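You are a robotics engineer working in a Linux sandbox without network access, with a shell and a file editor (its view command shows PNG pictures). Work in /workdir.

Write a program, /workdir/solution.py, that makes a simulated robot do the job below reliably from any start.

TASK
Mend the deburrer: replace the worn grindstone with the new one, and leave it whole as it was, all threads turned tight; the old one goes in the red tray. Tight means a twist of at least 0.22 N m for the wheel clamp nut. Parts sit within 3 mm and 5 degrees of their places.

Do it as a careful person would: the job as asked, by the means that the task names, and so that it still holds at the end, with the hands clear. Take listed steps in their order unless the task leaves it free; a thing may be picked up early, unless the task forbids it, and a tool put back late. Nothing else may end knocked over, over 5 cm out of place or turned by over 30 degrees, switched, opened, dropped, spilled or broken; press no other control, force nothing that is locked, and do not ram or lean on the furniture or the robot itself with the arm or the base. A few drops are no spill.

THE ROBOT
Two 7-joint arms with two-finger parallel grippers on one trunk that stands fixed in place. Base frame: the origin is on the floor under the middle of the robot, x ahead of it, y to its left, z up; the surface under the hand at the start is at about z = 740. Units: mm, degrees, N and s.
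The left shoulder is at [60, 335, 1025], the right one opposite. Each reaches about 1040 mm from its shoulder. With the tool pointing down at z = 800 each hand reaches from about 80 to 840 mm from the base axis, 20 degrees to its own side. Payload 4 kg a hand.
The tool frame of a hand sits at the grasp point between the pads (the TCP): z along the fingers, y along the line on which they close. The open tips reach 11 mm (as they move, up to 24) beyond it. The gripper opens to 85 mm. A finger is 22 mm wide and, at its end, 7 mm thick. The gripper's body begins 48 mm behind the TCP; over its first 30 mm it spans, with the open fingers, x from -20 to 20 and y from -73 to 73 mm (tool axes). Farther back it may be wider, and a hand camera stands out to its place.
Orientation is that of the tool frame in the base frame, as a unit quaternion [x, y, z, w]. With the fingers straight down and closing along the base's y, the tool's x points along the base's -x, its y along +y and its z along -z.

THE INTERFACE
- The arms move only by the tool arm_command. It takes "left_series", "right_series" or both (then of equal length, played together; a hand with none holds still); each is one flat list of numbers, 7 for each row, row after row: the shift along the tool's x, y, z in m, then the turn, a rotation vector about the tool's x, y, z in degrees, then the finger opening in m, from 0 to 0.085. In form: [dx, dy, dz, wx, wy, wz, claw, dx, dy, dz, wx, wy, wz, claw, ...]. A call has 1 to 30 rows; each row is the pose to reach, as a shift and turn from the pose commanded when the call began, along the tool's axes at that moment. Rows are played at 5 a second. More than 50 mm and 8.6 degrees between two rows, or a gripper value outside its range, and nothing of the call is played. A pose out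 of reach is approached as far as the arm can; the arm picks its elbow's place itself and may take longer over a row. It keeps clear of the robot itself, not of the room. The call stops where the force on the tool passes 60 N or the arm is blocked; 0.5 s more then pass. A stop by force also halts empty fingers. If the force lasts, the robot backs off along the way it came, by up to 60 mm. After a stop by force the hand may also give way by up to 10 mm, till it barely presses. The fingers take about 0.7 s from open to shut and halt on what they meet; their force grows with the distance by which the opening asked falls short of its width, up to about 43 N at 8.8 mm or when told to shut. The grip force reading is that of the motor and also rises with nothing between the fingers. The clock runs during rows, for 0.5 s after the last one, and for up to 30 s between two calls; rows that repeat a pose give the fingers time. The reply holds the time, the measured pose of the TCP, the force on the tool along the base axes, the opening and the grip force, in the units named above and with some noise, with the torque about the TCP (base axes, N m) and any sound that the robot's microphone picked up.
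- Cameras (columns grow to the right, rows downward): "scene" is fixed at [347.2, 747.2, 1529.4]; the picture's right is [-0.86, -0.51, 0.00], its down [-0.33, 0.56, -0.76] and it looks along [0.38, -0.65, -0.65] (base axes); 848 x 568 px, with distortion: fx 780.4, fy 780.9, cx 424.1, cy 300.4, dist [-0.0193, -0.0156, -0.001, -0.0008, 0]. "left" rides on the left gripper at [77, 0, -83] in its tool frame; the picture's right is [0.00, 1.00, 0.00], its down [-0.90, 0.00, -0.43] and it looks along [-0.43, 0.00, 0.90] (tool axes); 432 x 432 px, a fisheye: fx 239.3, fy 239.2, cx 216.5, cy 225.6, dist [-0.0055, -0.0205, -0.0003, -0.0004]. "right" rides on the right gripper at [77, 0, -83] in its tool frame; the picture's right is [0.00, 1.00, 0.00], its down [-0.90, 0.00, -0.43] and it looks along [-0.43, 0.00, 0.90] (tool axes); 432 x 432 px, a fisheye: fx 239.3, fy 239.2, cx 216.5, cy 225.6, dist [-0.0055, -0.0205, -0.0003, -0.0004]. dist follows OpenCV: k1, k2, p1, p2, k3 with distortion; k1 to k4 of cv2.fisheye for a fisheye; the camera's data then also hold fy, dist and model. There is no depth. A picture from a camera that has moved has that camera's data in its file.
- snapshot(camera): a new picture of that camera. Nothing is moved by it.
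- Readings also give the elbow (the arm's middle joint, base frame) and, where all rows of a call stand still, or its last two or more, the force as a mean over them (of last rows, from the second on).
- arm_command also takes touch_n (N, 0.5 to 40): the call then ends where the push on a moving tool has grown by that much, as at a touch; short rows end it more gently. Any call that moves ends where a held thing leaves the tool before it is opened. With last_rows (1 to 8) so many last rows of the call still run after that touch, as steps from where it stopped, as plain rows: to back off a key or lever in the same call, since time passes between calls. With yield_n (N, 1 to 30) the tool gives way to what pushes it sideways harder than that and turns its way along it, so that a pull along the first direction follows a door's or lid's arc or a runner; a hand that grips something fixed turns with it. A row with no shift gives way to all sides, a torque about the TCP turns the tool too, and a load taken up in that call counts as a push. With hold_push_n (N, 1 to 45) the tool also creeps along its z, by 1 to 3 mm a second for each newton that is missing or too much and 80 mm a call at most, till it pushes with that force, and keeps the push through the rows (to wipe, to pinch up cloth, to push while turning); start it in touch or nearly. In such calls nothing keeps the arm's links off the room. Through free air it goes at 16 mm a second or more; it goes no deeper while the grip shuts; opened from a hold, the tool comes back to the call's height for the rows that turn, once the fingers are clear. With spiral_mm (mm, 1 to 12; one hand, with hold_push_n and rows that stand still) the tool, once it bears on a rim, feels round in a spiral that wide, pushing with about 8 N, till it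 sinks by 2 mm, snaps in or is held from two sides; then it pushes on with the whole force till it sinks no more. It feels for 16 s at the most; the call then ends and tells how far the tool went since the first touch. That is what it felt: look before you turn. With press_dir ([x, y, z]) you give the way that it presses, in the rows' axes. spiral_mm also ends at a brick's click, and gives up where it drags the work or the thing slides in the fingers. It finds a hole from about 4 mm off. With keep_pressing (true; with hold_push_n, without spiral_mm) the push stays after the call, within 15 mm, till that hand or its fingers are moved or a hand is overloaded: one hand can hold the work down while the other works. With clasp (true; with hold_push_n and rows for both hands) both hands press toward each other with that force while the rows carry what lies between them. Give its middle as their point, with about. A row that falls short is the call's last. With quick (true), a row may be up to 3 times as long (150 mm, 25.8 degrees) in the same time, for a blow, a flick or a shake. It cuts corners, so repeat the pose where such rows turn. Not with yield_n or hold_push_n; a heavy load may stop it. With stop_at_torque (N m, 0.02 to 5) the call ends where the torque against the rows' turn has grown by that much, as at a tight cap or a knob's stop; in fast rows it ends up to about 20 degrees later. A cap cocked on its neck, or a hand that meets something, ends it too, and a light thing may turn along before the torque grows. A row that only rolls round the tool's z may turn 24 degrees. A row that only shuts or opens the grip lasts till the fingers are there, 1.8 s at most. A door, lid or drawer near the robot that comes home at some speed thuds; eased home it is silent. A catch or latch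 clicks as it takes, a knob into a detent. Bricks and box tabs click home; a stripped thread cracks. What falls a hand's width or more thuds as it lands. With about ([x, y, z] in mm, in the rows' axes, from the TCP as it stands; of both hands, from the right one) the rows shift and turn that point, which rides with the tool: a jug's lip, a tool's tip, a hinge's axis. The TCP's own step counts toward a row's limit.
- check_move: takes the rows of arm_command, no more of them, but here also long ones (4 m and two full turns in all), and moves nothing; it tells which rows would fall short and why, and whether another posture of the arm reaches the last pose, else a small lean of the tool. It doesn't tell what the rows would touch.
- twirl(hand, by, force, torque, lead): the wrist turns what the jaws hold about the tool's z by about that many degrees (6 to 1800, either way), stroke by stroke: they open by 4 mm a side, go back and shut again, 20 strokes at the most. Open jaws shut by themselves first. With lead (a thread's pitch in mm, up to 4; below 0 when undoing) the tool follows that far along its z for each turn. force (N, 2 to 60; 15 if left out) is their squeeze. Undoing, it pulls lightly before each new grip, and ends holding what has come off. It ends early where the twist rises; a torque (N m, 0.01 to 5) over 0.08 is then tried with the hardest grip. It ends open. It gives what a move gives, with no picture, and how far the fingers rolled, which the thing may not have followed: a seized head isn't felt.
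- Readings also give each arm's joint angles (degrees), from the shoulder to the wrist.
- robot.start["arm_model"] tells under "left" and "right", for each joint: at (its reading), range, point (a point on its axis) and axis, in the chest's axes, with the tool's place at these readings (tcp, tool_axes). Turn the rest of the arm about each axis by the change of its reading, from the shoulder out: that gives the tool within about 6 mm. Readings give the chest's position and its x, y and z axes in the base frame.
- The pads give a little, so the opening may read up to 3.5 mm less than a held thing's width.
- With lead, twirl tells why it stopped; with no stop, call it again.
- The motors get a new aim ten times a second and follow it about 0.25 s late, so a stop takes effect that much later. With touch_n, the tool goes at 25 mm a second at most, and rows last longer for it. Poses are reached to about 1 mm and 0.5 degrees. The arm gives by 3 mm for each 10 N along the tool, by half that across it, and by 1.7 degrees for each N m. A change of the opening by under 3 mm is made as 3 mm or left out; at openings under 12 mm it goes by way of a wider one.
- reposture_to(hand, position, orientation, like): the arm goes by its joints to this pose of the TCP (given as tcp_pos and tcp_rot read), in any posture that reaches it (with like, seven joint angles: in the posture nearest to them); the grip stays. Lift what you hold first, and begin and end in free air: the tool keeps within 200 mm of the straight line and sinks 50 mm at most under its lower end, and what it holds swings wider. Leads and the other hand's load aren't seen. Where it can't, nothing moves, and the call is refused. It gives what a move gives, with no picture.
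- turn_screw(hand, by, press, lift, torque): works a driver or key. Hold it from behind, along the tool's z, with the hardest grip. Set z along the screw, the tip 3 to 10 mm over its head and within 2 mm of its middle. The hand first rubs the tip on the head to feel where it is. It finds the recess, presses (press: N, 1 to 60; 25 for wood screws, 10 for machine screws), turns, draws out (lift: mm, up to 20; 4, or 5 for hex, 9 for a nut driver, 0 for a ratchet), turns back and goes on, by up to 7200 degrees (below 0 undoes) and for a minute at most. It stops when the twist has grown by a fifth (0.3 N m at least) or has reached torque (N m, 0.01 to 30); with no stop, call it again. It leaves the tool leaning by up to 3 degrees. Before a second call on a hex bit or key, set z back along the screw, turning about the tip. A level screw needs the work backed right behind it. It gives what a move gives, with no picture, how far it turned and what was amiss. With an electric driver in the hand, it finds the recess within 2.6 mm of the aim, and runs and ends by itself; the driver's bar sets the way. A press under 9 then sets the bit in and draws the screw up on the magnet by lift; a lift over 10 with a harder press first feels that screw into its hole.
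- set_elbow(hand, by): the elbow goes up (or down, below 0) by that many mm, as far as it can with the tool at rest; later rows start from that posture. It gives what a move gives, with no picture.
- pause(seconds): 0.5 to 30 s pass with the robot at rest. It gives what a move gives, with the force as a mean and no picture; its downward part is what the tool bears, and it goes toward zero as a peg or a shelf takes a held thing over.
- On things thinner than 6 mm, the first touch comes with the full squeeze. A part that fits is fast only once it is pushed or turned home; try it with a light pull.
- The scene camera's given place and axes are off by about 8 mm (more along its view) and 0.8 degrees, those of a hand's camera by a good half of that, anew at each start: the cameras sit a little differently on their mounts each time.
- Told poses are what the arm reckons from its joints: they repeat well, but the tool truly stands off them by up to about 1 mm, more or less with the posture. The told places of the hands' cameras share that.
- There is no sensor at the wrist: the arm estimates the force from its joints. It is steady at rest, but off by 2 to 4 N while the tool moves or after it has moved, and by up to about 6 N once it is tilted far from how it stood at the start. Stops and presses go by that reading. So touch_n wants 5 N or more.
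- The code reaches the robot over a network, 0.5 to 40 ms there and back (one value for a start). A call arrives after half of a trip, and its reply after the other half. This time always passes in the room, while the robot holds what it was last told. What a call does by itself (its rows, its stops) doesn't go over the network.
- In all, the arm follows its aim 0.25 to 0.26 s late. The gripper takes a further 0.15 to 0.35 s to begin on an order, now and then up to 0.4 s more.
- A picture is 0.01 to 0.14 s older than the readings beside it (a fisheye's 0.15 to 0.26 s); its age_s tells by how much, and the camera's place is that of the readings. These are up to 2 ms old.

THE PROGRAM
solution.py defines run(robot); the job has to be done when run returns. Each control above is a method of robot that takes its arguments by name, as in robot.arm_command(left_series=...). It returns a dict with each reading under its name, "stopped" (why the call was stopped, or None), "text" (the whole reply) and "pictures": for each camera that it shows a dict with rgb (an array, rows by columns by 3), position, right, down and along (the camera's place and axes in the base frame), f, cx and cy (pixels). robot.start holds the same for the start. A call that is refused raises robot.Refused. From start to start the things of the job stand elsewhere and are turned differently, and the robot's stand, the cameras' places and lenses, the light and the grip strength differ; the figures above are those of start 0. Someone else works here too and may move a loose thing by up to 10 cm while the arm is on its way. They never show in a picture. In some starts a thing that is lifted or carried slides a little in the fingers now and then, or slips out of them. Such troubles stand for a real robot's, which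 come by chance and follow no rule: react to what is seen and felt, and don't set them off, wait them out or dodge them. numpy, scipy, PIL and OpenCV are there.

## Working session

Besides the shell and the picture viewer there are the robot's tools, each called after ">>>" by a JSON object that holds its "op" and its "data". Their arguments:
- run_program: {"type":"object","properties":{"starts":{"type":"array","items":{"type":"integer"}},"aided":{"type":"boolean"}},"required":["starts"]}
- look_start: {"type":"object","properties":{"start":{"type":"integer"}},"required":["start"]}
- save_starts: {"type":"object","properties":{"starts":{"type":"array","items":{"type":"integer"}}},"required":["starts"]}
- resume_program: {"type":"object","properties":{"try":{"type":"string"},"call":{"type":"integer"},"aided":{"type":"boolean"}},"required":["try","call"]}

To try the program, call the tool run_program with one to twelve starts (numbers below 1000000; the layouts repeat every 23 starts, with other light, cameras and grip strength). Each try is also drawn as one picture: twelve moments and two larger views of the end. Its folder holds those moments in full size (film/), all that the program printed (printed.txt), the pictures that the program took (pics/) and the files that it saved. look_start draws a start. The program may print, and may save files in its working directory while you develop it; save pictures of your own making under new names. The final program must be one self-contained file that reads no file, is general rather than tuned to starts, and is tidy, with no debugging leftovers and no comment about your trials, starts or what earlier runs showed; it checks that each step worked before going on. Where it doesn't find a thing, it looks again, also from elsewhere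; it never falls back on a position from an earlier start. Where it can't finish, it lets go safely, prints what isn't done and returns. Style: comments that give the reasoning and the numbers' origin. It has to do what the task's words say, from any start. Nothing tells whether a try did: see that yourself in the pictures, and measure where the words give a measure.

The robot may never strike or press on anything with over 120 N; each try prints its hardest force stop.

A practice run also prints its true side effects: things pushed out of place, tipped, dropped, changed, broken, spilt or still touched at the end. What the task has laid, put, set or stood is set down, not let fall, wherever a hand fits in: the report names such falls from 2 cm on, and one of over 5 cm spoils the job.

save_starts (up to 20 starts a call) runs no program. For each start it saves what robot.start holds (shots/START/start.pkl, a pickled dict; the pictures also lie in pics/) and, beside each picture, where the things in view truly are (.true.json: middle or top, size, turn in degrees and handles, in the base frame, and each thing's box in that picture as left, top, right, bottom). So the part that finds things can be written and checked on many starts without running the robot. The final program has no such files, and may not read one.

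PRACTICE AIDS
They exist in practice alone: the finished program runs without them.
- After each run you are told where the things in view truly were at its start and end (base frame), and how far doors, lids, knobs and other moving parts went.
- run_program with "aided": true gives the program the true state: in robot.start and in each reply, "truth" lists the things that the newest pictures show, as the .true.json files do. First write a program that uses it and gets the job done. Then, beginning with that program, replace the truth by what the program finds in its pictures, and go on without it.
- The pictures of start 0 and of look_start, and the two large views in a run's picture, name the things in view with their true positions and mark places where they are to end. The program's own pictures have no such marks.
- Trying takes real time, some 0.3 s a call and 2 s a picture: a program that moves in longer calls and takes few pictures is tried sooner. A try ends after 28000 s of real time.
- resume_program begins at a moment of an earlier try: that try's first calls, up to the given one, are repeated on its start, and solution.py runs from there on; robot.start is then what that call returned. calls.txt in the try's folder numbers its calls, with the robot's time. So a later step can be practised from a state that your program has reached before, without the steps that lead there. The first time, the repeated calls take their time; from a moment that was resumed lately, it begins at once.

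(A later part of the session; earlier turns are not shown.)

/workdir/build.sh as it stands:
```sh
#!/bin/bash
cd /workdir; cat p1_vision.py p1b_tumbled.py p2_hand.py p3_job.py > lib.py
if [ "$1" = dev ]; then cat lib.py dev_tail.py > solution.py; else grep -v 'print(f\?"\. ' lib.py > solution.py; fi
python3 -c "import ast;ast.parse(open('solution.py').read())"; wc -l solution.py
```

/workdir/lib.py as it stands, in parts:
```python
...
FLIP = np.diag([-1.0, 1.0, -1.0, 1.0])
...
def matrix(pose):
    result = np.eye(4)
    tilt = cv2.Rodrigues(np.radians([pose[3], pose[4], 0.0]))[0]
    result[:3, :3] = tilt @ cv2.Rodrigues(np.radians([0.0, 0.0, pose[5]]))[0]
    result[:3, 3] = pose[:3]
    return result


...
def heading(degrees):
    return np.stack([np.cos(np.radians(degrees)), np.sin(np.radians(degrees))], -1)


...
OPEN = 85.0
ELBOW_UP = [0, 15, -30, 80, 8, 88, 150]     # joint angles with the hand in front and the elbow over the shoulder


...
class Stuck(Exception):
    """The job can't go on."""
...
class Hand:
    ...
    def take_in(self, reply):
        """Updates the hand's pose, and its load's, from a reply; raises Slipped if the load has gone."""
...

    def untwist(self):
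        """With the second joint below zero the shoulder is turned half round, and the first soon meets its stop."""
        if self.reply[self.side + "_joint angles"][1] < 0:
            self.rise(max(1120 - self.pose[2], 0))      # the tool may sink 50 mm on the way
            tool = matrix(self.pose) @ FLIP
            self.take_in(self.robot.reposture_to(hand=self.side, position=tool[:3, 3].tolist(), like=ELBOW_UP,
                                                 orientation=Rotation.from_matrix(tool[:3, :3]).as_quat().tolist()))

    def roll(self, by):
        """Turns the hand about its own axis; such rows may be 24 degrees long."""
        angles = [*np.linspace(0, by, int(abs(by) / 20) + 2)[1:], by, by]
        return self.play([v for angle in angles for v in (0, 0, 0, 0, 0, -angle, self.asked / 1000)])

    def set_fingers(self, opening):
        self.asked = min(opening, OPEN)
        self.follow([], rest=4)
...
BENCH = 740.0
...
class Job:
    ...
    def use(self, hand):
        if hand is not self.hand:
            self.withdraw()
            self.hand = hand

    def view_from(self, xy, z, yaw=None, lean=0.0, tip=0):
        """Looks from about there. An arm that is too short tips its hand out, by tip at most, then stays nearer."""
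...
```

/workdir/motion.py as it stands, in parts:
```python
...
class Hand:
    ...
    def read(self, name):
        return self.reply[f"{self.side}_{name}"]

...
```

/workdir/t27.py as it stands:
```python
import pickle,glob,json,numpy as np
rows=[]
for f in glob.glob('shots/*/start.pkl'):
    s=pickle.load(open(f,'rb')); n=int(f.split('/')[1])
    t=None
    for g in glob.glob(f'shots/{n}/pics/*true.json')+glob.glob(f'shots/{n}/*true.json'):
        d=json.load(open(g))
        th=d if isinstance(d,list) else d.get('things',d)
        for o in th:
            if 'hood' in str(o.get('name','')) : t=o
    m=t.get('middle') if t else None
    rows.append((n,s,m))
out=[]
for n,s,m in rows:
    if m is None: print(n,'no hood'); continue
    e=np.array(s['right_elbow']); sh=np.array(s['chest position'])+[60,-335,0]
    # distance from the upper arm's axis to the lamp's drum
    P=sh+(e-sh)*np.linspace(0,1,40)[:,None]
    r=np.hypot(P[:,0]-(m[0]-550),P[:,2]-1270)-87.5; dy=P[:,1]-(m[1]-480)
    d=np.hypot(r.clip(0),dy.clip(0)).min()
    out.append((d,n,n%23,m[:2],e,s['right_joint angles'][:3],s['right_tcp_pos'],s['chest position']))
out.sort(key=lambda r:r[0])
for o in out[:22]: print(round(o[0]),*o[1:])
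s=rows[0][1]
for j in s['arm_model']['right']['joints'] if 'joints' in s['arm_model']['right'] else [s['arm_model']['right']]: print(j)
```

```bash
cd /workdir && sed -n 330,879p p3_job.py
```

```text
            if self.height_on_spindle(view, part) or self.beside_pins(view, part):
                return
        # The other parts are ruled out, and a loose one's top too: a stone's label and bore look like a nut on it.
        ruled_out = [(body.middle + [0, 0, up], 0.9 * body.drums[0][1]) for body in self.bodies(part) if body.width
                     for up in ([0] if self.mounted(body.pose) else [0, 20])]

        def allowed(points):
            free = np.all([distance(points, middle) > radius for middle, radius in ruled_out], 0)
            # The leaflet has pictures of the parts on it, so only the bare bench counts.
            return free & (self.bench.room(points) > 5 if self.bench else True)

        for views, around, span in self.searches(part):
            for _ in range(4):
                score, part.pose = locate(views, part, around, span, self.floor_under, allowed)
                middle = part.middle
                print(f". far {part.name} {score:.2f} {middle.round()} {tilt_of(part.pose):.0f}")
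                if score < 0.6 * LEAST_MATCH[part.name]:
                    break
                if np.mean([painted(view, part) for view in views]) > 0.3 and self.look_closely(part, allowed):
                    return
                ruled_out.append((middle, 1.1 * part.drums[0][1]))
        raise Stuck(f"the {part.name} is nowhere to be seen")

    def look_closely(self, part, allowed):
        """Whether the part is indeed about where its pose has it; makes the pose exact."""
        middle = part.middle
        if apart(self.hand.shoulder, middle) > 700:     # beyond that the hand has to tip
            self.use(min(self.hands, key=lambda hand: apart(hand.shoulder, middle) + 20 * (hand is not self.hand)))
        views = self.views_round(middle, middle[2] + part.height / 2 + 70)
        score, part.pose = locate(views, part, middle, 28, self.floor_under, allowed)
        print(f". near {part.name} {score:.2f} {part.middle.round()} {tilt_of(part.pose):.0f}")
        if score < LEAST_MATCH[part.name] or not any(painted(view, part) for view in views):
            return False
        if tilt_of(part.pose) < ASKEW:
            if apart(part.pose, self.machine.pose) < 8 and self.height_on_spindle(views[0], part):
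                return True
            floor = self.floor_under(part.pose)
            if abs(part.pose[2] - floor) < 5:
                part.pose = pose_at(part.middle, floor)
                any(recognise(view, part, part.pose, 10, self.bodies(part)) for view in views)
        return True

    def keep_track(self, view):
        """Follows the loose things on the bench, which someone may have moved by up to 100 mm."""
        for part in self.bodies(self.hand.load):
            was = part.pose
            if was[2] > BENCH + 10 or tilt_of(was) > ASKEW:
                continue
            find, points = (recognise_tray, part.edges) if part is self.tray else (recognise, part.paint[0])
            if view.shows(apply(matrix(was), points[:, :3])).all():
                any(find(view, part, was, span, self.bodies(part)) for span in (20, 120))
                if apart(was, part.pose) < 5:   # within the error of a picture from afar
                    part.pose = was
                print(f". tracked {part.name} {(part.pose - was).round(1)}") if part.pose is not was else None

    def sight_machine(self, view):
        """The arm's reckoning is off by up to 1 mm with its posture, so each close picture places the machine anew."""
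        kept = self.machine.pose
        share = fit([view], [self.machine], [1.5, 1.5, 0, 0, 0, 0.3], self.bodies(self.machine), (3, 2, 1.5))
        print(f". machine {share:.2f} {(self.machine.pose - kept).round(2)}")
        if share < 0.5 or apart(kept, self.machine.pose) > 3:
            self.machine.pose = kept

    def height_on_spindle(self, view, part):
        """The height at which the part sits on the spindle (the hood: on its pins), or None if it doesn't."""
        self.sight_machine(view)
        kept, matches = part.pose, []
        for z in self.seats(part):
            part.pose = self.on_spindle(z)
            matches.append((fit([view], [part], [0.2, 0.2, 2, 0, 0, 0], self.bodies(part), (2.5, 1.5)), part.pose[2]))
        share, z = max(matches)
        part.pose = self.on_spindle(z)
        # The bare stud over a stone's label has faint edges much like the nut's, so they have to be clear too.
        clarity = seek(view, part, part.pose, 1.5, 0.75)[1].max()
        print(f". on spindle {part.name} {share:.2f} {clarity:.2f} {z:.1f} {part is not self.hood or shows_eyes(view, part)}")
        if share > 0.5 and share * clarity > 0.2 and painted(view, part):
            if part is not self.hood or shows_eyes(view, part):
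                return z
        part.pose = kept
        return None

    def beside_pins(self, view, part):
        """Whether the part is the hood and stands round the spindle, but with its eyes off the pins."""
        return part is self.hood and recognise(view, part, self.on_spindle(PLATE), 9, self.bodies(part))

    def see_again(self, view, part, span):
        """Whether the part is still within 5 mm of where it was, or None if it isn't seen; updates its pose."""
        was = part.pose
        if self.mounted(was):
            return True if self.height_on_spindle(view, part) or self.beside_pins(view, part) else None
        if recognise(view, part, was, span, self.bodies(part)):
            print(f". again {part.name} {(part.pose - was).round(1)}")
            return apart(was, part.pose) < 5 and abs(was[5] - part.pose[5]) < 8
        return None

    # ------------------------------------------------------------ taking hold
    # Choices are made by costs, in which 1 is about a millimetre of room.

    def hand_poses(self, hand, part, pose, spins, lean, points, spare=0):
        """For each spin with which the hand, whose points these are, can work on the part there: a cost and a pose."""
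        options = {}
        for spin in spins:
            frame = matrix(pose) @ grip_frame(part, spin, lean)
            goal = pose_of(frame, hand.middle_yaw(pose))
            # A part has to rise 62 mm from the plate to be off the stud.
            if not (self.gets_to(hand, goal, spare) and hand.reaches(raised(goal, 62), spare)):
                continue
            placed = apply(frame, points)
            gaps = [gap for gap in (3, 7, 12, 20) if shortfall(placed, self.bodies(part), gap, 1.5) <= 0]
            if gaps:
                room = 1.5 * max(gaps) + min(self.bench.leeway(placed), 25)
                options[spin] = abs(goal[5] - hand.easy_yaw(pose)) / 10 - room, goal
        return options

    def plan(self, part, target, failed=()):
        """The hand, and the pose for it, to take the part: if it can be, so that it can be put at the target."""
        options, spins = [], SPINS - (0 if part is self.hood else part.pose[5])
        # A lean lets an arm reach farther, but the nut is turned by an upright hand.
        for hand, lean in product(self.hands, [0] if part is self.nut and self.mounted(part.pose) else [0, 10, 18]):
            puts = self.hand_poses(hand, part, target, spins, lean, hull(part.width + 16), 15)
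            takes = self.hand_poses(hand, part, part.pose, spins, lean, hull(part.width + 22))
            for spin, (cost, goal) in takes.items():
                if part is self.hood:
                    # Held with the eyes beside the fingers, both are in sight and a lean doesn't matter.
                    cost += 60 * abs(np.sin(np.radians(spin))) + 100 * (spin not in puts)
                # The machine's plate can hide a part that lies close beside it.
                sight = np.linspace((matrix(goal) @ hand.mount)[:3, 3], part.middle, 16)[:13]
                cost += 60 * (shortfall(sight, self.bodies(part), 5, 5) > 0)
                cost += 100 * (not puts) + 3 * lean + 5 * (hand is not self.hand) + apart(hand.shoulder, target) / 20
                options.append((cost + 40 * times_failed(failed, hand, goal), hand, goal))
        if not options:
            raise Stuck(f"no hand can take the {part.name} where it lies")
        return min(options, key=lambda option: option[0])[1:]

    def reach_for(self, part, target):
        """Brings the open fingers round the part. It may be moved meanwhile, so each stage begins with a look.

        The target, where the part is to go, is a function, since that may change too."""
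        failed = []
        for _ in range(12):
            if not self.stands(part):
                self.stand_up(part, failed)
                self.search(part)
                continue
            hand, goal = self.plan(part, target(), failed)
            self.use(hand)
            grip = inv(matrix(part.pose)) @ matrix(goal)
            hand.asked = OPEN
            self.travel(raised(goal, HOVER))
            view = hand.look()
            seen = self.see_again(view, part, 120)
            self.keep_track(view)
            if seen is None:
                failed.append((hand, goal[5]))      # the next try is from another side
                self.search(part)
            if not seen:
                continue
            hand.asked = part.width + 22
            goal = pose_of(matrix(part.pose) @ grip, goal[5])
            hand.move(raised(goal, HOVER - 10), rest=3)
            blocked = hand.move(goal, step=5, touch_n=15) or distance(goal, hand.pose) > 3
            view = hand.look()
            seen = None if blocked else self.see_again(view, part, 20)
            if seen and (part is not self.hood or self.mounted(part.pose) or find_window(view, part)):
                goal = pose_of(matrix(part.pose) @ grip, goal[5])
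                if apart(goal, hand.pose) > 0.8:
                    hand.move(goal)
                return
            if seen is None:
                failed.append((hand, goal[5]))
            hand.rise(HOVER)
        raise Stuck(f"the hand doesn't get round the {part.name}")

    def ways_to_stand(self, part, opening, failed):
        """Costs, each with a hand, its pose to take a part that lies askew, and one to put that nearly upright."""
        spot, options = raised(self.free_spot(part), 3), []
        most = 180 if part is self.nut else 90      # a nut on its head is stood up in two goes
        way_in = np.vstack([hull(opening - 4), hull(opening) + [0, 0, 28], hull(OPEN) + [0, 0, 55]])
        spins = SPINS + np.degrees(np.arctan2(part.pose[4], part.pose[3])) - part.pose[5]
        for hand, lean in product(self.hands, range(-most, most + 1, 10)):
            # The camera keeps off the bench up to 30 degrees; on its back the hand lies down to 60.
            put_lean = np.clip(lean, -60, 30)
            puts = self.hand_poses(hand, part, spot, SPINS, put_lean, hull(part.width + 22), 15)
            takes = self.hand_poses(hand, part, part.pose, spins, lean, way_in)
            # What is left of the tilt, the part has to tip back through by itself: the hood does from 30 degrees.
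            rest = abs(lean - put_lean)
            for (cost, goal), (put_cost, put) in product(takes.values(), puts.values()):
                cost += put_cost / 2 + rest + 2 * max(rest - 20, 0) + 0.3 * (tilt_of(goal) + tilt_of(put))
                # The fingers should close level, and the left arm has no wall beside it.
                cost += 0.6 * abs(np.degrees(np.arcsin(matrix(goal)[2, 1]))) + 10 * (hand.side == "right")
                cost += 40 * times_failed(failed, hand, goal) + abs(put[5] - goal[5]) / 20
                if tilt_of(goal) < 62:
                    options.append((cost, hand, goal, put))
        return options

    def stand_up(self, part, failed):
        """One try at standing a part on its foot, on a free spot."""
        for opening in (part.width + 22, part.width + 10):      # less play where it lies close to something
            options = self.ways_to_stand(part, opening, failed)
            if options:
                break
        else:
            raise Stuck(f"no hand can take the {part.name} as it lies")
        _, hand, goal, put = min(options, key=lambda option: option[0])
        print(f". stand up {part.name} {hand.side} {goal.round()} {put.round()}")
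        self.use(hand)
        before, middle = pose_of(matrix(goal) @ matrix(pose_at((0, 0), 55)), goal[5]), part.middle
        hand.asked = OPEN
        self.travel(before)
        score, _ = locate([hand.look()] * 3, part, middle, 3, self.floor_under, lambda at: distance(at, middle) < 7)
        print(f". still there {score:.2f}")
        if score < 0.6 * LEAST_MATCH[part.name]:
            failed.append((hand, goal[5]))
            return
        hand.asked = opening
        hand.move(before, rest=3)
        hand.move(goal, step=5, touch_n=10)
        if distance(goal, hand.pose) < 6:
            hand.set_fingers(0)
        print(f". got {(hand.pose - goal).round(1)} {hand.opening}")
        if not -6 < hand.opening - part.width < 9:      # the nut's flange is 6 mm wider than its body
            failed.append((hand, goal[5]))
            hand.set_fingers(opening)
            hand.move(before, step=10)
            return
        hand.load, hand.hold = part, inv(matrix(hand.pose)) @ matrix(part.pose)
        if hand.rise(45, step=5, touch_n=25):
            failed.append((hand, goal[5]))
            hand.move(goal, step=4, touch_n=8)
        else:
            self.travel(raised(put, 45), margin=35)     # the hood's eyes may point any way
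            hand.rise(put[2] - 7 - hand.pose[2], step=4, touch_n=8)
        hand.let_go(part.width + 22)
        hand.rise(HOVER, step=12)

    def close_on(self, part):
        hand = self.hand
        hand.set_fingers(0)
        # The pads give, so the opening may read up to 3.5 mm less than the part is wide.
        if not -4.5 < hand.opening - part.width < 2.5:
            hand.set_fingers(part.width + 22)
            raise Slipped
        hand.load, hand.hold = part, inv(matrix(hand.pose)) @ matrix(part.pose)

    def see_in_hand(self, view):
        """Measures how the part sits in the fingers: it may have slid down, tipped or rolled between the pads."""
        hand, part = self.hand, self.hand.load
        held = View(view.lens, np.zeros(6), view.opening, view.mount, view.tint)   # in the hand's frame
        spins = (0, -5, 5, -10, 10) if part.turns else (0,)
        part.pose = pose_of(hand.hold)
        # One picture tells depth poorly, so a slide has to match clearly better than no change.
        best_share = fit([held], [part], [1, 1, 0, 0, 0, 2 * bool(part.turns)]) + 0.16
        best = part.pose
        print(f". in hand {part.name} {best_share - 0.16:.2f} {(best - pose_of(hand.hold)).round(1)}")
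        for drop, tip, spin in product((0, 4, 8), (0, -8, 8), spins):
            slide = matrix([0, 0, -PIVOT - drop, 0, tip, 0]) @ matrix(pose_at((0, 0), PIVOT))
            part.pose = pose_of(slide @ hand.hold @ matrix(pose_at((0, 0), 0, spin)))
            share = fit([held], [part], [6, 1, 3, 0.5, 5, 3 * bool(part.turns)], reaches=(8, 5, 3, 2, 1.5))
            if share > best_share:
                best_share, best = share + 0.01, part.pose
                print(f". slid {part.name} {share:.2f} {(best - pose_of(hand.hold)).round(1)}")
        hand.hold = matrix(best)
        part.pose = pose_of(view.hand @ hand.hold)

    def take(self, part, target):
        self.reach_for(part, target)
        hand = self.hand
        if part is self.nut and self.mounted(part.pose):
            self.unscrew()
        else:
            self.close_on(part)
            self.see_in_hand(hand.look())
        # Straight up, until the foot is off the spindle or the pins. A part that catches is put back.
        taken_at = hand.pose
        clear = STUD_TOP + 14 if self.mounted(part.pose) else max(part.pose[2] + 20, CARRY)
        if hand.rise(clear - part.pose[2], step=5, touch_n=25):
            hand.move(taken_at, step=4, touch_n=8)
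            hand.let_go(part.width + 22)
            raise Slipped
        view = hand.look()
        self.see_in_hand(view)
        self.keep_track(view)

    def turn_nut(self, way):
        """Takes a new grip on the nut and turns it by one stroke: up for way 1, down for -1."""
        hand, nut = self.hand, self.nut
        begin = hand.middle_yaw(nut.pose) - 20 * hand.sign - way * STROKE / 2
        hand.roll(begin - hand.pose[5])
        hand.settle(pose_at(self.machine.pose, nut.pose[2] + nut.grip, begin))
        self.close_on(nut)
        hand.rise(way * CLIMB)      # the arm's give takes this up until the nut has followed
        hand.roll(way * STROKE)

    def unscrew(self):
        """A light pull ends each stroke, and lifts the nut once its thread has ended: after 8 of them."""
        hand, nut = self.hand, self.nut
        pull = 4.0      # the arm gives 3 mm for 10 N, so this pulls with about 13 N
        for _ in range(16):
            foot = nut.pose[2]
            self.turn_nut(1)
            hand.rise(pull, step=2, rest=2)
            print(f". stroke {nut.pose[2] - foot:.1f} {hand.reply[hand.side + '_force']}")
            if nut.pose[2] - foot > CLIMB + 0.6 * pull:
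                return
            hand.let_go(nut.width + 14)
            nut.pose = self.on_spindle(min(foot + CLIMB, NUT_SEAT + THREAD))
        raise Stuck("the nut doesn't come off")

    # ------------------------------------------------------------ putting down

    def carry(self, target, height):
        """Carries the part upright to that height over the target; False if this grip can't put it there."""
        hand, part = self.hand, self.hand.load
        grip = pose_of(inv(hand.hold))
        spins = [grip[5]] if part is self.hood and self.mounted(target) else SPINS
        lean = -(heading(grip[5] + 90) @ grip[3:5])
        options = []
        for cost, goal in self.hand_poses(hand, part, target, spins, lean, hull(part.width + 16)).values():
            # The hood is kept facing as it belongs, so that one grip brings it back.
            turn = wrap(goal[5] - grip[5] - target[5]) if part is self.hood else (goal[5] - hand.pose[5]) / 3
            options.append((cost + abs(turn) / 3, goal))
        if not options:
            return False
        goal = min(options, key=lambda option: option[0])[1]
        turned = pose_at(target, target[2] + height, goal[5] - grip[5])
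        self.travel(pose_of(matrix(turned) @ inv(hand.hold), goal[5]))
        return True

    def lower(self, z):
        """Lowers the part until it bears; returns how far over z its foot then is."""
        hand, part = self.hand, self.hand.load
        # The force reading wanders by 2 to 4 N, so a touch is 8 N; that is 2.5 mm of the arm's give.
        hand.rise(z - 4 - part.pose[2], step=4, rest=0, touch_n=8)
        return part.pose[2] - z

    def release(self, z):
        hand, part = self.hand, self.hand.load
        part.pose[2:5] = z, 0, 0
        hand.let_go(part.width + 16)
        hand.asked = part.width + 22
        hand.rise(HOVER + 3, step=12)
        hand.asked = OPEN

    def set_down(self, target):
        """Sets the part down on the bench or in the tray; True if it is then seen to stand there."""
        hand, part = self.hand, self.hand.load
        if not self.carry(target, CARRY - target[2]):
            return False
        self.see_in_hand(hand.look())
        for _ in range(3):      # the wandering reading may tell of a touch too soon
            if abs(self.lower(target[2])) < 2.5:
                break
        print(f". down {part.name} {part.pose[2] - target[2]:.1f}")
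        self.release(target[2])
        return self.see_again(hand.look(), part, 30)

    def free_spot(self, part):
        """The bare spot nearest to the machine with room for the part, and 110 mm for the hand round it."""
        spots = self.bench.grid[::4, ::4].reshape(-1, 3)
        room = self.bench.room(spots)
        for body in self.bodies(part):
            size = {"machine": 95, "tray": 80, "hood": 55}.get(body.name, 30)
            room = np.minimum(room, apart(spots, body.pose) - size)
        reach = apart(spots, self.hand.shoulder)
        cost = apart(spots, self.machine.pose) + 0.3 * reach + 4 * (110 - room).clip(0)
        cost += 5 * (330 - reach).clip(0) + 5 * (reach - 640).clip(0)       # where an upright hand works well
        cost += 3 * (self.machine.pose[1] - 90 - spots[:, 1]).clip(0)       # farther right, the elbow nears the lamp
        return pose_at(spots[cost.argmin()], BENCH, self.machine.pose[5])

    def line_up(self, height):
        """Brings the part's foot to that height over the spindle, by what the camera shows of both."""
        hand, part = self.hand, self.hand.load
        for _ in range(6):
            view = hand.look()
            self.see_in_hand(view)
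            self.sight_machine(view)
            over = self.on_spindle(height)
            over[5] = part.pose[5] + (wrap(over[5] - part.pose[5]) if part is self.hood else 0)
            miss = part.pose - over
            print(". miss", miss.round(2))
            # The bores catch from 1.5 mm off, the hood's eyes from 1 degree. A move misses by about 0.5 mm.
            if np.hypot(*miss[:2]) < 0.6 and abs(miss[2]) < 2 and tilt_of(miss) < 1 and abs(miss[5]) < 0.5:
                return
            goal = pose_of(matrix(over) @ inv(hand.hold), hand.pose[5])
            hand.follow([np.r_[goal[:2], max(goal[2], hand.pose[2]), goal[3:]], goal], step=6, touch_n=10)

    def mount(self, target, entry):
        """Lowers the part over the spindle or the pins, whose tops are at the entry height; True if it went home."""
        hand, part = self.hand, self.hand.load
        if not self.carry(target, STUD_TOP + 14 - target[2]):
            return False
        for _ in range(4):
            self.line_up(entry + 6)
            gap = self.lower(target[2])
            print(f". mount {part.name} {gap:.1f}")
            if gap > 2:     # it bears on a rim
                hand.follow([], rest=3, hold_push_n=10, spiral_mm=4)
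                gap = part.pose[2] - target[2]
                if gap > 2:
                    gap = self.lower(target[2])
                print(f". spiral {part.name} {gap:.1f}")
            if gap < 3.5:
                part.pose[:2] = self.machine.pose[:2]
                self.release(target[2])
                z = self.height_on_spindle(hand.look(), part)
                return z is not None and abs(z - target[2]) < 2
            hand.rise(entry + 8 - part.pose[2], step=5)
        return False

    # ------------------------------------------------------------ the steps

    def bring(self, part, target, put):
        """Takes the part and puts it at the target. A part that slips away is looked for and taken again.

        One that can't be put there as it is held is set down for a new grip, or for the other hand."""
        if self.stands(part):
            self.use(self.plan(part, target())[0])
        # The way is looked over first, since parts are carried low.
        middle = (part.pose[:2] + target()[:2]) / 2
        self.keep_track(self.view_from(middle - 40 * heading(self.hand.bearing(middle)), BENCH + 250))
        for _ in range(8):
            try:
                self.take(part, target)
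                if put(target()):
                    return
                if self.hand.load and self.set_down(self.free_spot(part)):
                    continue
            except Slipped:
                print(f"The {part.name} slipped; looking for it.")
            if self.hand.load:
                break
            self.search(part)
        raise Stuck(f"the {part.name} doesn't get to its place")

    def lay_aside(self, part):
        self.bring(part, lambda: self.free_spot(part), self.set_down)

    def put_on(self, part, z, entry):
        self.bring(part, lambda: self.on_spindle(z), lambda target: self.mount(target, entry))

    def in_tray(self, view):
        """Whether the picture shows the worn stone standing in the tray."""
        self.spot_tray(view)
        return self.see_again(view, self.worn, 30) is not None and covers(self.tray, self.worn.pose)

    def discard(self):
        def in_the_middle():
            return pose_at(self.tray.pose, TRAY_FLOOR)

        def put(target):
            if not self.carry(target, 70):
                return False
            self.spot_tray(self.hand.look())    # it may have been moved meanwhile
            print(". tray", (self.tray.pose - target).round(1))
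            return self.set_down(in_the_middle()) and self.in_tray(self.view_from(self.tray.pose, BENCH + 170))

        self.bring(self.worn, in_the_middle, put)

    def fit_nut(self):
        """A nut that doesn't run down or get tight is taken off and put on anew."""
        for _ in range(3):
            self.put_on(self.nut, NUT_SEAT + THREAD, STUD_TOP)
            tight = self.tighten()
            self.hand.rise(HOVER)
            if tight:
                return
            self.search(self.nut)
        raise Stuck("the nut doesn't get tight")

    def tighten(self):
        """Runs the nut down till the fingers slip on it, which even a weak grip does only at about 0.4 N m."""
        if tilt_of(self.hand.pose) > 3:
            self.reach_for(self.nut, lambda: self.nut.pose)
        hand, nut = self.hand, self.nut
        hand.asked = nut.width + 14
        for _ in range(14):
            seated, slipped = nut.pose[2] < NUT_SEAT + 0.6, False
            try:
                self.turn_nut(-1)
            except Slipped:
                print("The nut slipped; looking for it.")
                slipped = True
            hand.let_go(nut.width + 14)
            foot = self.height_on_spindle(hand.look(), nut)
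            if foot is None:
                if slipped:
                    return False
                nut.pose = self.on_spindle(max(nut.pose[2], NUT_SEAT))
            elif seated and not slipped and foot < NUT_SEAT + 1.2 and self.holds_twist():
                return True
        return False

    def holds_twist(self):
        """Whether the nut stands 0.3 N m: the 0.22 asked for, and some for the wrist's rough reading."""
        hand = self.hand
        hand.roll(hand.middle_yaw(self.nut.pose) - hand.pose[5])
        for _ in range(3):
            hand.settle(pose_at(self.machine.pose, NUT_SEAT + self.nut.grip, hand.pose[5]))
            hand.take_in(hand.robot.twirl(hand=hand.side, by=45, force=25, torque=0.3))
            if "rose to the torque" in hand.reply["text"]:
                return True
        return False

    def finish(self):
        """Takes the hands clear. The right one waits beside the tray and sees whether the stone is still in it."""
        self.withdraw()
        self.hand = self.hands[0]
        if not self.in_tray(self.hand.look()):
            print(". not seen in tray")
            self.find_tray()
            self.search(self.worn)
            if not covers(self.tray, self.worn.pose):
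                self.discard()
            self.withdraw()

    def give_up(self):
        """Sets down whatever is held, on a free spot or else where it is, and takes the hand clear."""
        hand = self.hand
        with suppress(Slipped, Stuck, hand.robot.Refused):
            if hand.load:
                self.set_down(self.free_spot(hand.load))
        with suppress(Slipped, Stuck, hand.robot.Refused):
            if hand.load:
                self.lower(BENCH)
        hand.let_go(OPEN)
        hand.rise(max(BENCH + 260 - hand.pose[2], 0))

    def steps(self):
        return [("look the bench over", self.survey),
                ("take the hood off", lambda: self.lay_aside(self.hood)),
                ("take the nut off", lambda: self.lay_aside(self.nut)),
                ("put the worn stone in the tray", self.discard),
                ("fit the new stone", lambda: self.put_on(self.new, STONE_SEAT, STUD_TOP)),
                ("put the nut on and tighten it", self.fit_nut),
                ("put the hood back", lambda: self.put_on(self.hood, PLATE, PIN_TOP)),
                ("check the tray and take the hands clear", self.finish)]


def run(robot):
    job = Job(robot)
    steps = job.steps()
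    for number, (name, step) in enumerate(steps):
        try:
            step()
            print(". done", name)
        except Exception as trouble:    # whatever the trouble is, nothing may stay in the fingers
            print(f"Stopped: {trouble!r}. Not done: {', '.join(name for name, _ in steps[number:])}.")
            job.give_up()
            return
    print("The deburrer has its new stone and is whole again; the worn stone lies in the tray.")
```

```bash
cd /workdir && sed -i "s/m=t.get('middle') if t else None/m=(t.get('centre') or t.get('middle')) if t else None/; s/print(n,'no hood'); //" t27.py && sed -i '/^s=rows/,$d' t27.py && python3 t27.py
python3 - <<'E'
import re
p='/workdir/p2_hand.py'; s=open(p).read()
s=s.replace('''ELBOW_UP = [0, 15, -30, 80, 8, 88, 150]     # joint angles with the hand in front and the elbow over the shoulder
''','''# Joint angles with the hand in front and the elbow over the shoulder; and the same with the shoulder turned half round.
ELBOW_UP = [0, 15, -15, 78, 4, 88, 165]
ELBOW_UP_TWISTED = [168, -5, 153, 86, 0, 89, 165]
''')
old=s[s.index('    def untwist(self):'):s.index('    def roll(self, by):')]
new='''    def untwist(self):
        """With the second joint below zero the shoulder is turned half round, and the first soon meets its stop.

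        The elbow is brought over the shoulder before that turns back, or it would sweep along the wall."""
        if self.reply[self.side + "_joint angles"][1] > 0:
            return
        turn = Rotation.from_matrix((matrix(self.pose) @ FLIP)[:3, :3]).as_quat().tolist()
        # With the hand 340 mm ahead of the shoulder and 105 mm over it, the upper arm can stand upright.
        for ahead, like in ((340, ELBOW_UP_TWISTED), (410, ELBOW_UP)):
            place = (self.shoulder + [ahead, -90 * self.sign, 105]).tolist()
            self.take_in(self.robot.reposture_to(hand=self.side, position=place, orientation=turn, like=like))
            if self.reply["stopped"]:
                raise Stuck(f"the {self.side} arm doesn't get into its working posture: {self.reply['stopped']}")

'''
s=s.replace(old,new); open(p,'w').write(s)
E
./build.sh dev && cat > only_start.py <<'E'


def run(robot):
    job = Job(robot)
    for hand in job.hands:
        hand.untwist()
        print("joints", hand.side, hand.reply[hand.side + "_joint angles"], hand.reply[hand.side + "_elbow"])
    job.use(job.hands[0])
    job.view_from(job.hand.shoulder[:2] + 600 * heading(28), BENCH + 290, 53)
    for hand in job.hands:
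        print("joints", hand.side, hand.reply[hand.side + "_joint angles"], hand.reply[hand.side + "_elbow"])
E
cat lib.py only_start.py dev_tail.py > solution.py
```

```text
45 238 8 [655.0, -40.0] [ 195.  -498.  1386.1] [126.3, -31.7, 74.1] [386.0, -250.3, 1111.3] [0.0, 0.1, 1024.8]
57 302 3 [655.0, 60.0] [ 261. -376. 1392.] [-10.9, 30.0, -48.1] [509.8, -188.1, 1044.9] [0.1, -0.1, 1024.9]
59 254 1 [655.0, 10.0] [ 224.9 -433.  1398.1] [-29.5, 28.3, -63.7] [480.4, -252.7, 1057.5] [0.1, 0.1, 1024.8]
62 280 4 [655.0, 10.0] [ 215.9 -426.9 1404. ] [-29.1, 26.6, -59.7] [478.1, -259.0, 1047.7] [-0.1, 0.1, 1024.9]
63 329 7 [655.0, 10.0] [ 241.  -429.9 1391. ] [-26.3, 30.2, -64.3] [489.5, -237.0, 1062.2] [0.0, 0.2, 1024.8]
63 237 7 [655.0, 10.0] [ 238.1 -429.1 1393.2] [-26.5, 29.8, -63.7] [488.4, -238.3, 1060.6] [-0.1, -0.2, 1024.9]
64 8 8 [655.0, -40.0] [ 226.1 -482.9 1380.1] [-39.8, 33.3, -80.1] [466.3, -279.2, 1066.1] [-0.1, 0.0, 1024.7]
67 283 7 [655.0, 10.0] [ 170.1 -417.  1421.1] [-34.3, 20.3, -73.6] [408.1, -212.2, 1093.5] [-0.0, -0.1, 1024.9]
69 285 9 [655.0, -40.0] [ 237.1 -480.  1376. ] [-37.6, 34.4, -81.9] [471.4, -270.9, 1085.0] [-0.1, -0.0, 1024.8]
70 314 15 [655.0, 60.0] [ 238.  -355.9 1404.9] [-6.3, 25.8, -35.8] [505.7, -199.2, 1044.6] [-0.0, 0.0, 1024.9]
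72 303 4 [655.0, 10.0] [ 184.1 -412.9 1418.1] [-30.1, 21.5, -72.0] [414.4, -199.7, 1095.5] [-0.1, 0.1, 1024.6]
74 264 11 [655.0, 60.0] [ 170.1 -349.  1430.2] [-6.1, 15.9, -39.5] [427.1, -170.5, 1083.9] [-0.0, 0.2, 1024.8]
75 245 15 [655.0, 60.0] [ 224.  -348.1 1411.9] [-4.1, 23.5, -29.9] [501.8, -208.2, 1053.0] [0.0, 0.1, 1024.8]
75 327 5 [655.0, -40.0] [ 177.  -462.8 1407.1] [-44.8, 25.7, -90.9] [394.8, -236.3, 1113.9] [0.0, -0.2, 1024.8]
75 15 15 [655.0, 60.0] [ 176.9 -347.  1428.9] [-4.9, 16.9, -40.2] [430.5, -161.9, 1095.9] [0.1, -0.1, 1024.8]
75 284 8 [655.0, -40.0] [ 239.9 -473.1 1378.1] [-35.7, 33.9, -79.8] [475.2, -264.4, 1083.9] [-0.1, 0.1, 1024.7]
77 261 8 [655.0, -40.0] [ 197.  -463.2 1399.9] [-41.2, 27.9, -72.9] [458.8, -290.2, 1062.6] [-0.0, 0.1, 1024.8]
79 306 7 [655.0, 10.0] [ 245.9 -410.2 1394. ] [-20.9, 29.5, -57.0] [495.8, -221.9, 1044.0] [0.0, 0.2, 1024.8]
81 3 3 [655.0, 60.0] [ 165.  -340.  1431.8] [-1.8, 15.0, -34.9] [428.2, -167.7, 1131.9] [0.1, -0.1, 1024.9]
82 325 3 [655.0, 60.0] [ 173.9 -339.1 1430. ] [-1.3, 16.3, -36.7] [431.5, -159.0, 1134.8] [0.1, -0.0, 1024.8]
84 268 15 [655.0, 60.0] [ 166.9 -336.8 1431.9] [-0.5, 15.3, -33.9] [429.6, -163.7, 1129.2] [-0.1, -0.1, 1024.8]
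84 330 8 [655.0, -40.0] [ 186.  -453.9 1407. ] [-40.7, 25.6, -87.5] [401.6, -224.7, 1109.9] [0.1, 0.0, 1024.7]
1637 solution.py
```

>>> {"op": "run_program", "data": {"starts": [238,255,324,288,311,306,302,254,280,329,283,314], "aided": true}}

```text
start 238: the program ran to its end; ended at 18 s after 6 calls; force stops 0; side effects: none; picture: runs/036_start238/film.png
truly, at the start (base frame, mm): grindstone middle [695.0, 130.0, 750.0], turned -73.0 degrees; wheel hood middle [655.0, -40.0, 853.0], turned -90.0 degrees; worn grindstone middle [655.0, -40.0, 834.0], turned -90.0 degrees; red tray top [650.0, -280.0, 744.0], turned -90.0 degrees
truly, at the end (base frame, mm): grindstone middle [695.0, 130.0, 750.0], turned -73.0 degrees; wheel hood middle [655.0, -40.0, 853.0], turned -90.0 degrees; wheel clamp nut middle [655.0, -40.0, 854.0], turned -90.0 degrees; worn grindstone middle [655.0, -40.0, 834.0], turned -90.0 degrees; red tray top [650.0, -280.0, 744.0], turned -90.0 degrees; red tray middle [650.0, -280.0, 755.0], turned -90.0 degrees
2 joints right [169.0, -15.3, 152.8, 75.2, 7.0, 91.4, 165.0] [168.8, -333.0, 1431.0]
2 joints left [33.3, 9.4, -4.8, 78.3, 0.8, 92.3, 142.0] [120.0, 297.0, 1439.9]
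6 joints right [153.6, -30.3, 100.4, 95.4, 30.4, 80.0, 175.2] [251.2, -410.0, 1391.0]
6 joints left [-1.1, 15.3, 15.4, 86.3, -4.1, 79.0, 160.1] [173.0, 337.9, 1429.8]

start 255: the program ran to its end; ended at 18 s after 6 calls; force stops 0; side effects: none; picture: runs/036_start255/film.png
truly, at the start (base frame, mm): grindstone middle [488.0, -77.0, 750.0], turned 170.0 degrees; wheel hood middle [655.0, -90.0, 853.0], turned -90.0 degrees; worn grindstone middle [655.0, -90.0, 834.0], turned -90.0 degrees; red tray top [650.0, -330.0, 744.0], turned -90.0 degrees
truly, at the end (base frame, mm): grindstone middle [488.0, -77.0, 750.0], turned 170.0 degrees; wheel hood middle [655.0, -90.0, 853.0], turned -90.0 degrees; red tray top [650.0, -330.0, 744.0], turned -90.0 degrees; red tray middle [650.0, -330.0, 755.0], turned -90.0 degrees
2 joints right [169.0, -15.3, 153.0, 75.0, 6.8, 91.5, 165.0] [170.0, -334.1, 1430.9]
2 joints left [20.0, 21.4, -18.6, 66.8, 6.7, 92.8, 142.9] [204.8, 283.1, 1416.9]
6 joints right [153.3, -30.2, 100.2, 95.8, 30.4, 79.8, 175.4] [249.9, -411.0, 1391.9]
6 joints left [-14.6, 15.4, -2.7, 85.9, 0.7, 78.6, 155.1] [166.0, 363.0, 1430.9]

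start 324: the program ran to its end; ended at 19 s after 6 calls; force stops 0; side effects: none; picture: runs/036_start324/film.png
truly, at the start (base frame, mm): grindstone middle [488.0, -77.0, 750.0], turned 170.0 degrees; wheel hood middle [655.0, -90.0, 853.0], turned -90.0 degrees; wheel clamp nut middle [655.0, -90.0, 854.0], turned -90.0 degrees; worn grindstone middle [655.0, -90.0, 834.0], turned -90.0 degrees; red tray top [650.0, -330.0, 744.0], turned -90.0 degrees
truly, at the end (base frame, mm): grindstone middle [488.0, -77.0, 750.0], turned 170.0 degrees; wheel hood middle [655.0, -90.0, 853.0], turned -90.0 degrees; wheel clamp nut middle [655.0, -90.0, 854.0], turned -90.0 degrees; worn grindstone middle [655.0, -90.0, 834.0], turned -90.0 degrees; red tray top [650.0, -330.0, 744.0], turned -90.0 degrees; red tray middle [650.0, -330.0, 755.0], turned -90.0 degrees
2 joints right [2.0, 15.2, -13.6, 73.8, 3.8, 91.5, 165.0] [169.1, -332.0, 1431.0]
2 joints left [31.0, 24.6, -6.8, 56.1, 2.8, 99.4, 143.2] [212.2, 245.1, 1408.0]
6 joints right [-20.8, 30.5, -75.2, 92.6, 29.8, 79.9, 175.2] [251.2, -413.0, 1390.0]
6 joints left [-4.5, 15.3, 11.0, 86.1, -3.1, 79.1, 159.2] [171.1, 343.9, 1430.1]

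start 288: the program ran to its end; ended at 18 s after 6 calls; force stops 0; side effects: none; picture: runs/036_start288/film.png
truly, at the start (base frame, mm): grindstone middle [675.0, 102.0, 750.0], turned 32.0 degrees; wheel hood middle [555.0, -90.0, 853.0], turned -90.0 degrees; wheel clamp nut middle [555.0, -90.0, 854.0], turned -90.0 degrees; worn grindstone middle [555.0, -90.0, 834.0], turned -90.0 degrees; red tray top [550.0, -330.0, 744.0], turned -90.0 degrees; red tray middle [550.0, -330.0, 755.0], turned -90.0 degrees
truly, at the end (base frame, mm): grindstone middle [675.0, 102.0, 750.0], turned 32.0 degrees; wheel hood middle [555.0, -90.0, 853.0], turned -90.0 degrees; wheel clamp nut middle [555.0, -90.0, 854.0], turned -90.0 degrees; worn grindstone middle [555.0, -90.0, 834.0], turned -90.0 degrees; red tray top [550.0, -330.0, 744.0], turned -90.0 degrees; red tray middle [550.0, -330.0, 755.0], turned -90.0 degrees
2 joints right [1.7, 15.2, -14.2, 73.8, 4.0, 91.5, 164.9] [169.0, -331.9, 1431.0]
2 joints left [15.2, 22.2, -24.3, 76.9, 9.0, 82.8, 141.0] [212.1, 295.1, 1415.1]
6 joints right [-20.8, 30.4, -75.1, 92.6, 29.8, 79.8, 175.1] [251.0, -413.1, 1391.0]
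6 joints left [-19.2, 15.8, -8.7, 85.6, 2.1, 78.8, 153.9] [165.1, 372.0, 1430.0]

start 311: the program ran to its end; ended at 18 s after 6 calls; force stops 0; side effects: none; picture: runs/036_start311/film.png
truly, at the start (base frame, mm): grindstone middle [675.0, 102.0, 750.0], turned 32.0 degrees; wheel hood middle [555.0, -90.0, 853.0], turned -90.0 degrees; worn grindstone middle [555.0, -90.0, 834.0], turned -90.0 degrees; red tray top [550.0, -330.0, 744.0], turned -90.0 degrees; red tray middle [550.0, -330.0, 755.0], turned -90.0 degrees
truly, at the end (base frame, mm): grindstone middle [675.0, 102.0, 750.0], turned 32.0 degrees; wheel hood middle [555.0, -90.0, 853.0], turned -90.0 degrees; worn grindstone middle [555.0, -90.0, 834.0], turned -90.0 degrees; red tray top [550.0, -330.0, 744.0], turned -90.0 degrees; red tray middle [550.0, -330.0, 755.0], turned -90.0 degrees
2 joints right [1.0, 15.1, -15.1, 74.1, 4.2, 91.3, 164.6] [168.0, -334.0, 1430.9]
2 joints left [7.7, 17.5, -28.2, 71.3, 8.2, 93.1, 145.7] [184.1, 319.0, 1427.0]
6 joints right [-20.4, 30.6, -74.9, 92.4, 29.9, 80.3, 175.2] [252.1, -412.2, 1390.1]
6 joints left [-21.7, 16.1, -12.2, 85.4, 3.3, 79.0, 152.9] [164.9, 378.0, 1430.2]

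start 306: the program ran to its end; ended at 17 s after 6 calls; force stops 0; side effects: none; picture: runs/036_start306/film.png
truly, at the start (base frame, mm): grindstone middle [770.0, 212.0, 750.0], turned -175.0 degrees; wheel hood middle [655.0, 10.0, 853.0], turned -90.0 degrees; wheel clamp nut middle [655.0, 10.0, 854.0], turned -90.0 degrees; worn grindstone middle [655.0, 10.0, 834.0], turned -90.0 degrees; red tray top [650.0, -230.0, 744.0], turned -90.0 degrees; red tray middle [650.0, -230.0, 755.0], turned -90.0 degrees
truly, at the end (base frame, mm): grindstone middle [770.0, 212.0, 750.0], turned -175.0 degrees; wheel hood middle [655.0, 10.0, 853.0], turned -90.0 degrees; wheel clamp nut middle [655.0, 10.0, 854.0], turned -90.0 degrees; worn grindstone middle [655.0, 10.0, 834.0], turned -90.0 degrees; red tray top [650.0, -230.0, 744.0], turned -90.0 degrees; red tray middle [650.0, -230.0, 755.0], turned -90.0 degrees
0 joints right [-20.9, 29.5, -57.0, 81.4, 24.6, 82.1, 144.3] [245.9, -410.2, 1394.0]
2 joints left [0.5, 15.0, -15.5, 74.3, 4.1, 91.0, 164.7] [167.0, 334.9, 1431.8]
6 joints right [-22.2, 35.3, -82.6, 92.7, 35.3, 83.3, 169.5] [275.8, -430.1, 1371.9]
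6 joints left [-15.6, 15.4, -3.7, 85.8, 0.7, 78.7, 155.0] [166.2, 365.0, 1431.0]

start 302: the program ran to its end; ended at 6 s after 4 calls; force stops 0; side effects: none; picture: runs/036_start302/film.png
truly, at the start (base frame, mm): grindstone middle [561.0, 334.0, 750.0], turned -130.0 degrees; wheel hood middle [655.0, 60.0, 853.0], turned -90.0 degrees; wheel clamp nut middle [655.0, 60.0, 854.0], turned -90.0 degrees; worn grindstone middle [655.0, 60.0, 834.0], turned -90.0 degrees; red tray top [650.0, -180.0, 744.0], turned -90.0 degrees; red tray middle [650.0, -180.0, 755.0], turned -90.0 degrees
truly, at the end (base frame, mm): grindstone middle [561.0, 334.0, 750.0], turned -130.0 degrees; wheel hood middle [655.0, 60.0, 853.0], turned -90.0 degrees; wheel clamp nut middle [655.0, 60.0, 854.0], turned -90.0 degrees; worn grindstone middle [655.0, 60.0, 834.0], turned -90.0 degrees; red tray top [650.0, -180.0, 744.0], turned -90.0 degrees; red tray middle [650.0, -180.0, 755.0], turned -90.0 degrees
0 joints right [-10.9, 30.0, -48.1, 76.7, 22.0, 82.8, 144.0] [261.0, -376.0, 1392.0]
0 joints left [-40.5, 28.2, -76.9, 78.9, 27.5, 93.7, 147.1] [201.0, 463.1, 1398.0]
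4 joints right [-21.2, 32.1, -77.4, 92.6, 31.7, 81.0, 173.5] [260.1, -418.9, 1384.9]
4 joints left [-54.4, 28.0, -66.4, 84.5, 25.7, 84.0, 131.1] [164.9, 492.0, 1399.1]

start 254: the program ran to its end; ended at 6 s after 4 calls; force stops 0; side effects: none; picture: runs/036_start254/film.png
truly, at the start (base frame, mm): grindstone middle [652.0, 229.0, 750.0], turned -43.0 degrees; wheel hood middle [655.0, 10.0, 853.0], turned -90.0 degrees; wheel clamp nut middle [655.0, 10.0, 854.0], turned -90.0 degrees; worn grindstone middle [655.0, 10.0, 834.0], turned -90.0 degrees; red tray top [650.0, -230.0, 744.0], turned -90.0 degrees; red tray middle [650.0, -230.0, 755.0], turned -90.0 degrees
truly, at the end (base frame, mm): grindstone middle [652.0, 229.0, 750.0], turned -43.0 degrees; wheel hood middle [655.0, 10.0, 853.0], turned -90.0 degrees; wheel clamp nut middle [655.0, 10.0, 854.0], turned -90.0 degrees; worn grindstone middle [655.0, 10.0, 834.0], turned -90.0 degrees; red tray top [650.0, -230.0, 744.0], turned -90.0 degrees; red tray middle [650.0, -230.0, 755.0], turned -90.0 degrees
0 joints right [-29.5, 28.3, -63.7, 83.4, 25.3, 83.8, 145.8] [224.9, -433.0, 1398.1]
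0 joints left [-27.9, 34.4, -70.6, 82.5, 32.2, 85.6, 138.1] [261.0, 447.2, 1376.1]
4 joints right [-22.0, 38.1, -85.9, 92.3, 38.1, 85.9, 166.8] [291.9, -436.1, 1359.9]
4 joints left [-54.1, 27.6, -65.5, 84.5, 25.0, 83.7, 131.9] [164.0, 488.9, 1400.1]

start 280: the program ran to its end; ended at 7 s after 4 calls; force stops 0; side effects: none; picture: runs/036_start280/film.png
truly, at the start (base frame, mm): grindstone middle [683.0, 181.0, 750.0], turned 110.0 degrees; wheel hood middle [655.0, 10.0, 853.0], turned -90.0 degrees; wheel clamp nut middle [655.0, 10.0, 854.0], turned -90.0 degrees; worn grindstone middle [655.0, 10.0, 834.0], turned -90.0 degrees; red tray top [650.0, -230.0, 744.0], turned -90.0 degrees; red tray middle [650.0, -230.0, 755.0], turned -90.0 degrees
truly, at the end (base frame, mm): grindstone middle [683.0, 181.0, 750.0], turned 110.0 degrees; wheel hood middle [655.0, 10.0, 853.0], turned -90.0 degrees; wheel clamp nut middle [655.0, 10.0, 854.0], turned -90.0 degrees; worn grindstone middle [655.0, 10.0, 834.0], turned -90.0 degrees; red tray top [650.0, -230.0, 744.0], turned -90.0 degrees; red tray middle [650.0, -230.0, 755.0], turned -90.0 degrees
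0 joints right [-29.1, 26.6, -59.7, 85.6, 23.1, 81.0, 148.4] [215.9, -426.9, 1404.0]
0 joints left [8.4, 17.2, -26.6, 72.7, 7.6, 91.8, 146.3] [181.1, 317.9, 1427.8]
4 joints right [-22.2, 36.6, -84.2, 92.8, 36.8, 84.3, 168.3] [283.0, -433.0, 1367.0]
4 joints left [-20.6, 15.6, -10.5, 86.0, 2.8, 78.5, 153.1] [163.1, 374.1, 1430.0]

start 329: the program ran to its end; ended at 6 s after 4 calls; force stops 0; side effects: none; picture: runs/036_start329/film.png
truly, at the start (base frame, mm): grindstone middle [770.0, 212.0, 750.0], turned -175.0 degrees; wheel hood middle [655.0, 10.0, 853.0], turned -90.0 degrees; wheel clamp nut middle [655.0, 10.0, 854.0], turned -90.0 degrees; worn grindstone middle [655.0, 10.0, 834.0], turned -90.0 degrees; red tray top [650.0, -230.0, 744.0], turned -90.0 degrees; red tray middle [650.0, -230.0, 755.0], turned -90.0 degrees
truly, at the end (base frame, mm): grindstone middle [770.0, 212.0, 750.0], turned -175.0 degrees; wheel hood middle [655.0, 10.0, 853.0], turned -90.0 degrees; wheel clamp nut middle [655.0, 10.0, 854.0], turned -90.0 degrees; worn grindstone middle [655.0, 10.0, 834.0], turned -90.0 degrees; red tray top [650.0, -230.0, 744.0], turned -90.0 degrees; red tray middle [650.0, -230.0, 755.0], turned -90.0 degrees
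0 joints right [-26.3, 30.2, -64.3, 80.5, 27.0, 85.8, 143.2] [241.0, -429.9, 1391.0]
0 joints left [-5.5, 19.6, -24.2, 83.6, 8.0, 78.6, 160.9] [197.1, 348.9, 1422.1]
4 joints right [-22.3, 37.9, -86.0, 92.7, 38.1, 85.3, 166.8] [290.0, -437.2, 1361.0]
4 joints left [-22.1, 16.0, -12.7, 85.5, 3.4, 78.8, 152.7] [164.0, 378.0, 1430.1]

start 283: the program ran to its end; ended at 7 s after 4 calls; force stops 0; side effects: none; picture: runs/036_start283/film.png
truly, at the start (base frame, mm): grindstone middle [770.0, 212.0, 750.0], turned -175.0 degrees; wheel hood middle [655.0, 10.0, 853.0], turned -90.0 degrees; worn grindstone middle [655.0, 10.0, 834.0], turned -90.0 degrees; red tray top [650.0, -230.0, 744.0], turned -90.0 degrees; red tray middle [650.0, -230.0, 755.0], turned -90.0 degrees
truly, at the end (base frame, mm): grindstone middle [770.0, 212.0, 750.0], turned -175.0 degrees; wheel hood middle [655.0, 10.0, 853.0], turned -90.0 degrees; wheel clamp nut middle [655.0, 10.0, 854.0], turned -90.0 degrees; worn grindstone middle [655.0, 10.0, 834.0], turned -90.0 degrees; red tray top [650.0, -230.0, 744.0], turned -90.0 degrees; red tray middle [650.0, -230.0, 755.0], turned -90.0 degrees
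0 joints right [-34.3, 20.3, -73.6, 88.1, 19.6, 86.2, 140.3] [170.1, -417.0, 1421.1]
0 joints left [1.6, 15.4, -30.6, 82.8, 7.8, 83.9, 147.9] [169.1, 333.0, 1431.0]
4 joints right [-22.2, 38.1, -85.9, 92.4, 38.0, 85.6, 166.8] [291.1, -436.9, 1360.0]
4 joints left [-23.5, 16.2, -14.7, 85.4, 4.1, 79.0, 151.7] [163.9, 381.0, 1429.1]

start 314: the program crashed; ended at 5 s after 2 calls; force stops 0; side effects: none; picture: runs/036_start314/film.png
truly, at the start (base frame, mm): grindstone middle [678.0, 237.0, 750.0], turned 82.0 degrees; wheel hood middle [655.0, 60.0, 853.0], turned -90.0 degrees; wheel clamp nut middle [655.0, 60.0, 854.0], turned -90.0 degrees; worn grindstone middle [655.0, 60.0, 834.0], turned -90.0 degrees; red tray top [650.0, -180.0, 744.0], turned -90.0 degrees; red tray middle [650.0, -180.0, 755.0], turned -90.0 degrees
truly, at the end (base frame, mm): grindstone middle [678.0, 237.0, 750.0], turned 82.0 degrees; wheel hood middle [655.0, 60.0, 853.0], turned -90.0 degrees; wheel clamp nut middle [655.0, 60.0, 854.0], turned -90.0 degrees; worn grindstone middle [655.0, 60.0, 834.0], turned -90.0 degrees; red tray top [650.0, -180.0, 744.0], turned -90.0 degrees; red tray middle [650.0, -180.0, 755.0], turned -90.0 degrees
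0 joints right [-6.3, 25.8, -35.8, 78.6, 15.0, 80.4, 150.8] [238.0, -355.9, 1404.9]
0 joints left [-40.2, 23.7, -86.8, 80.9, 23.8, 97.1, 136.9] [178.0, 444.1, 1413.1]
Traceback (most recent call last):
  File "solution.py", line 1645, in run
    _run(p)
    ~~~~^^^
  File "solution.py", line 1610, in run
    job.view_from(job.hand.shoulder[:2] + 600 * heading(28), BENCH + 290, 53)
    ~~~~~~~~~~~~~^^^^^^^^^^^^^^^^^^^^^^^^^^^^^^^^^^^^^^^^^^^^^^^^^^^^^^^^^^^^
  File "solution.py", line 954, in view_from
    self.travel(pose)
    ~~~~~~~~~~~^^^^^^
  File "solution.py", line 910, in travel
    raise Stuck(f"the {hand.side} hand doesn't get to {goal[:3].round()}: {stopped or 'the arm falls short'}")
<run_path>.Stuck: the right hand doesn't get to [ 413. -147. 1030.]: stopped in row 9 (right hand): the arm was blocked; the commanded pose is now the measured one
```

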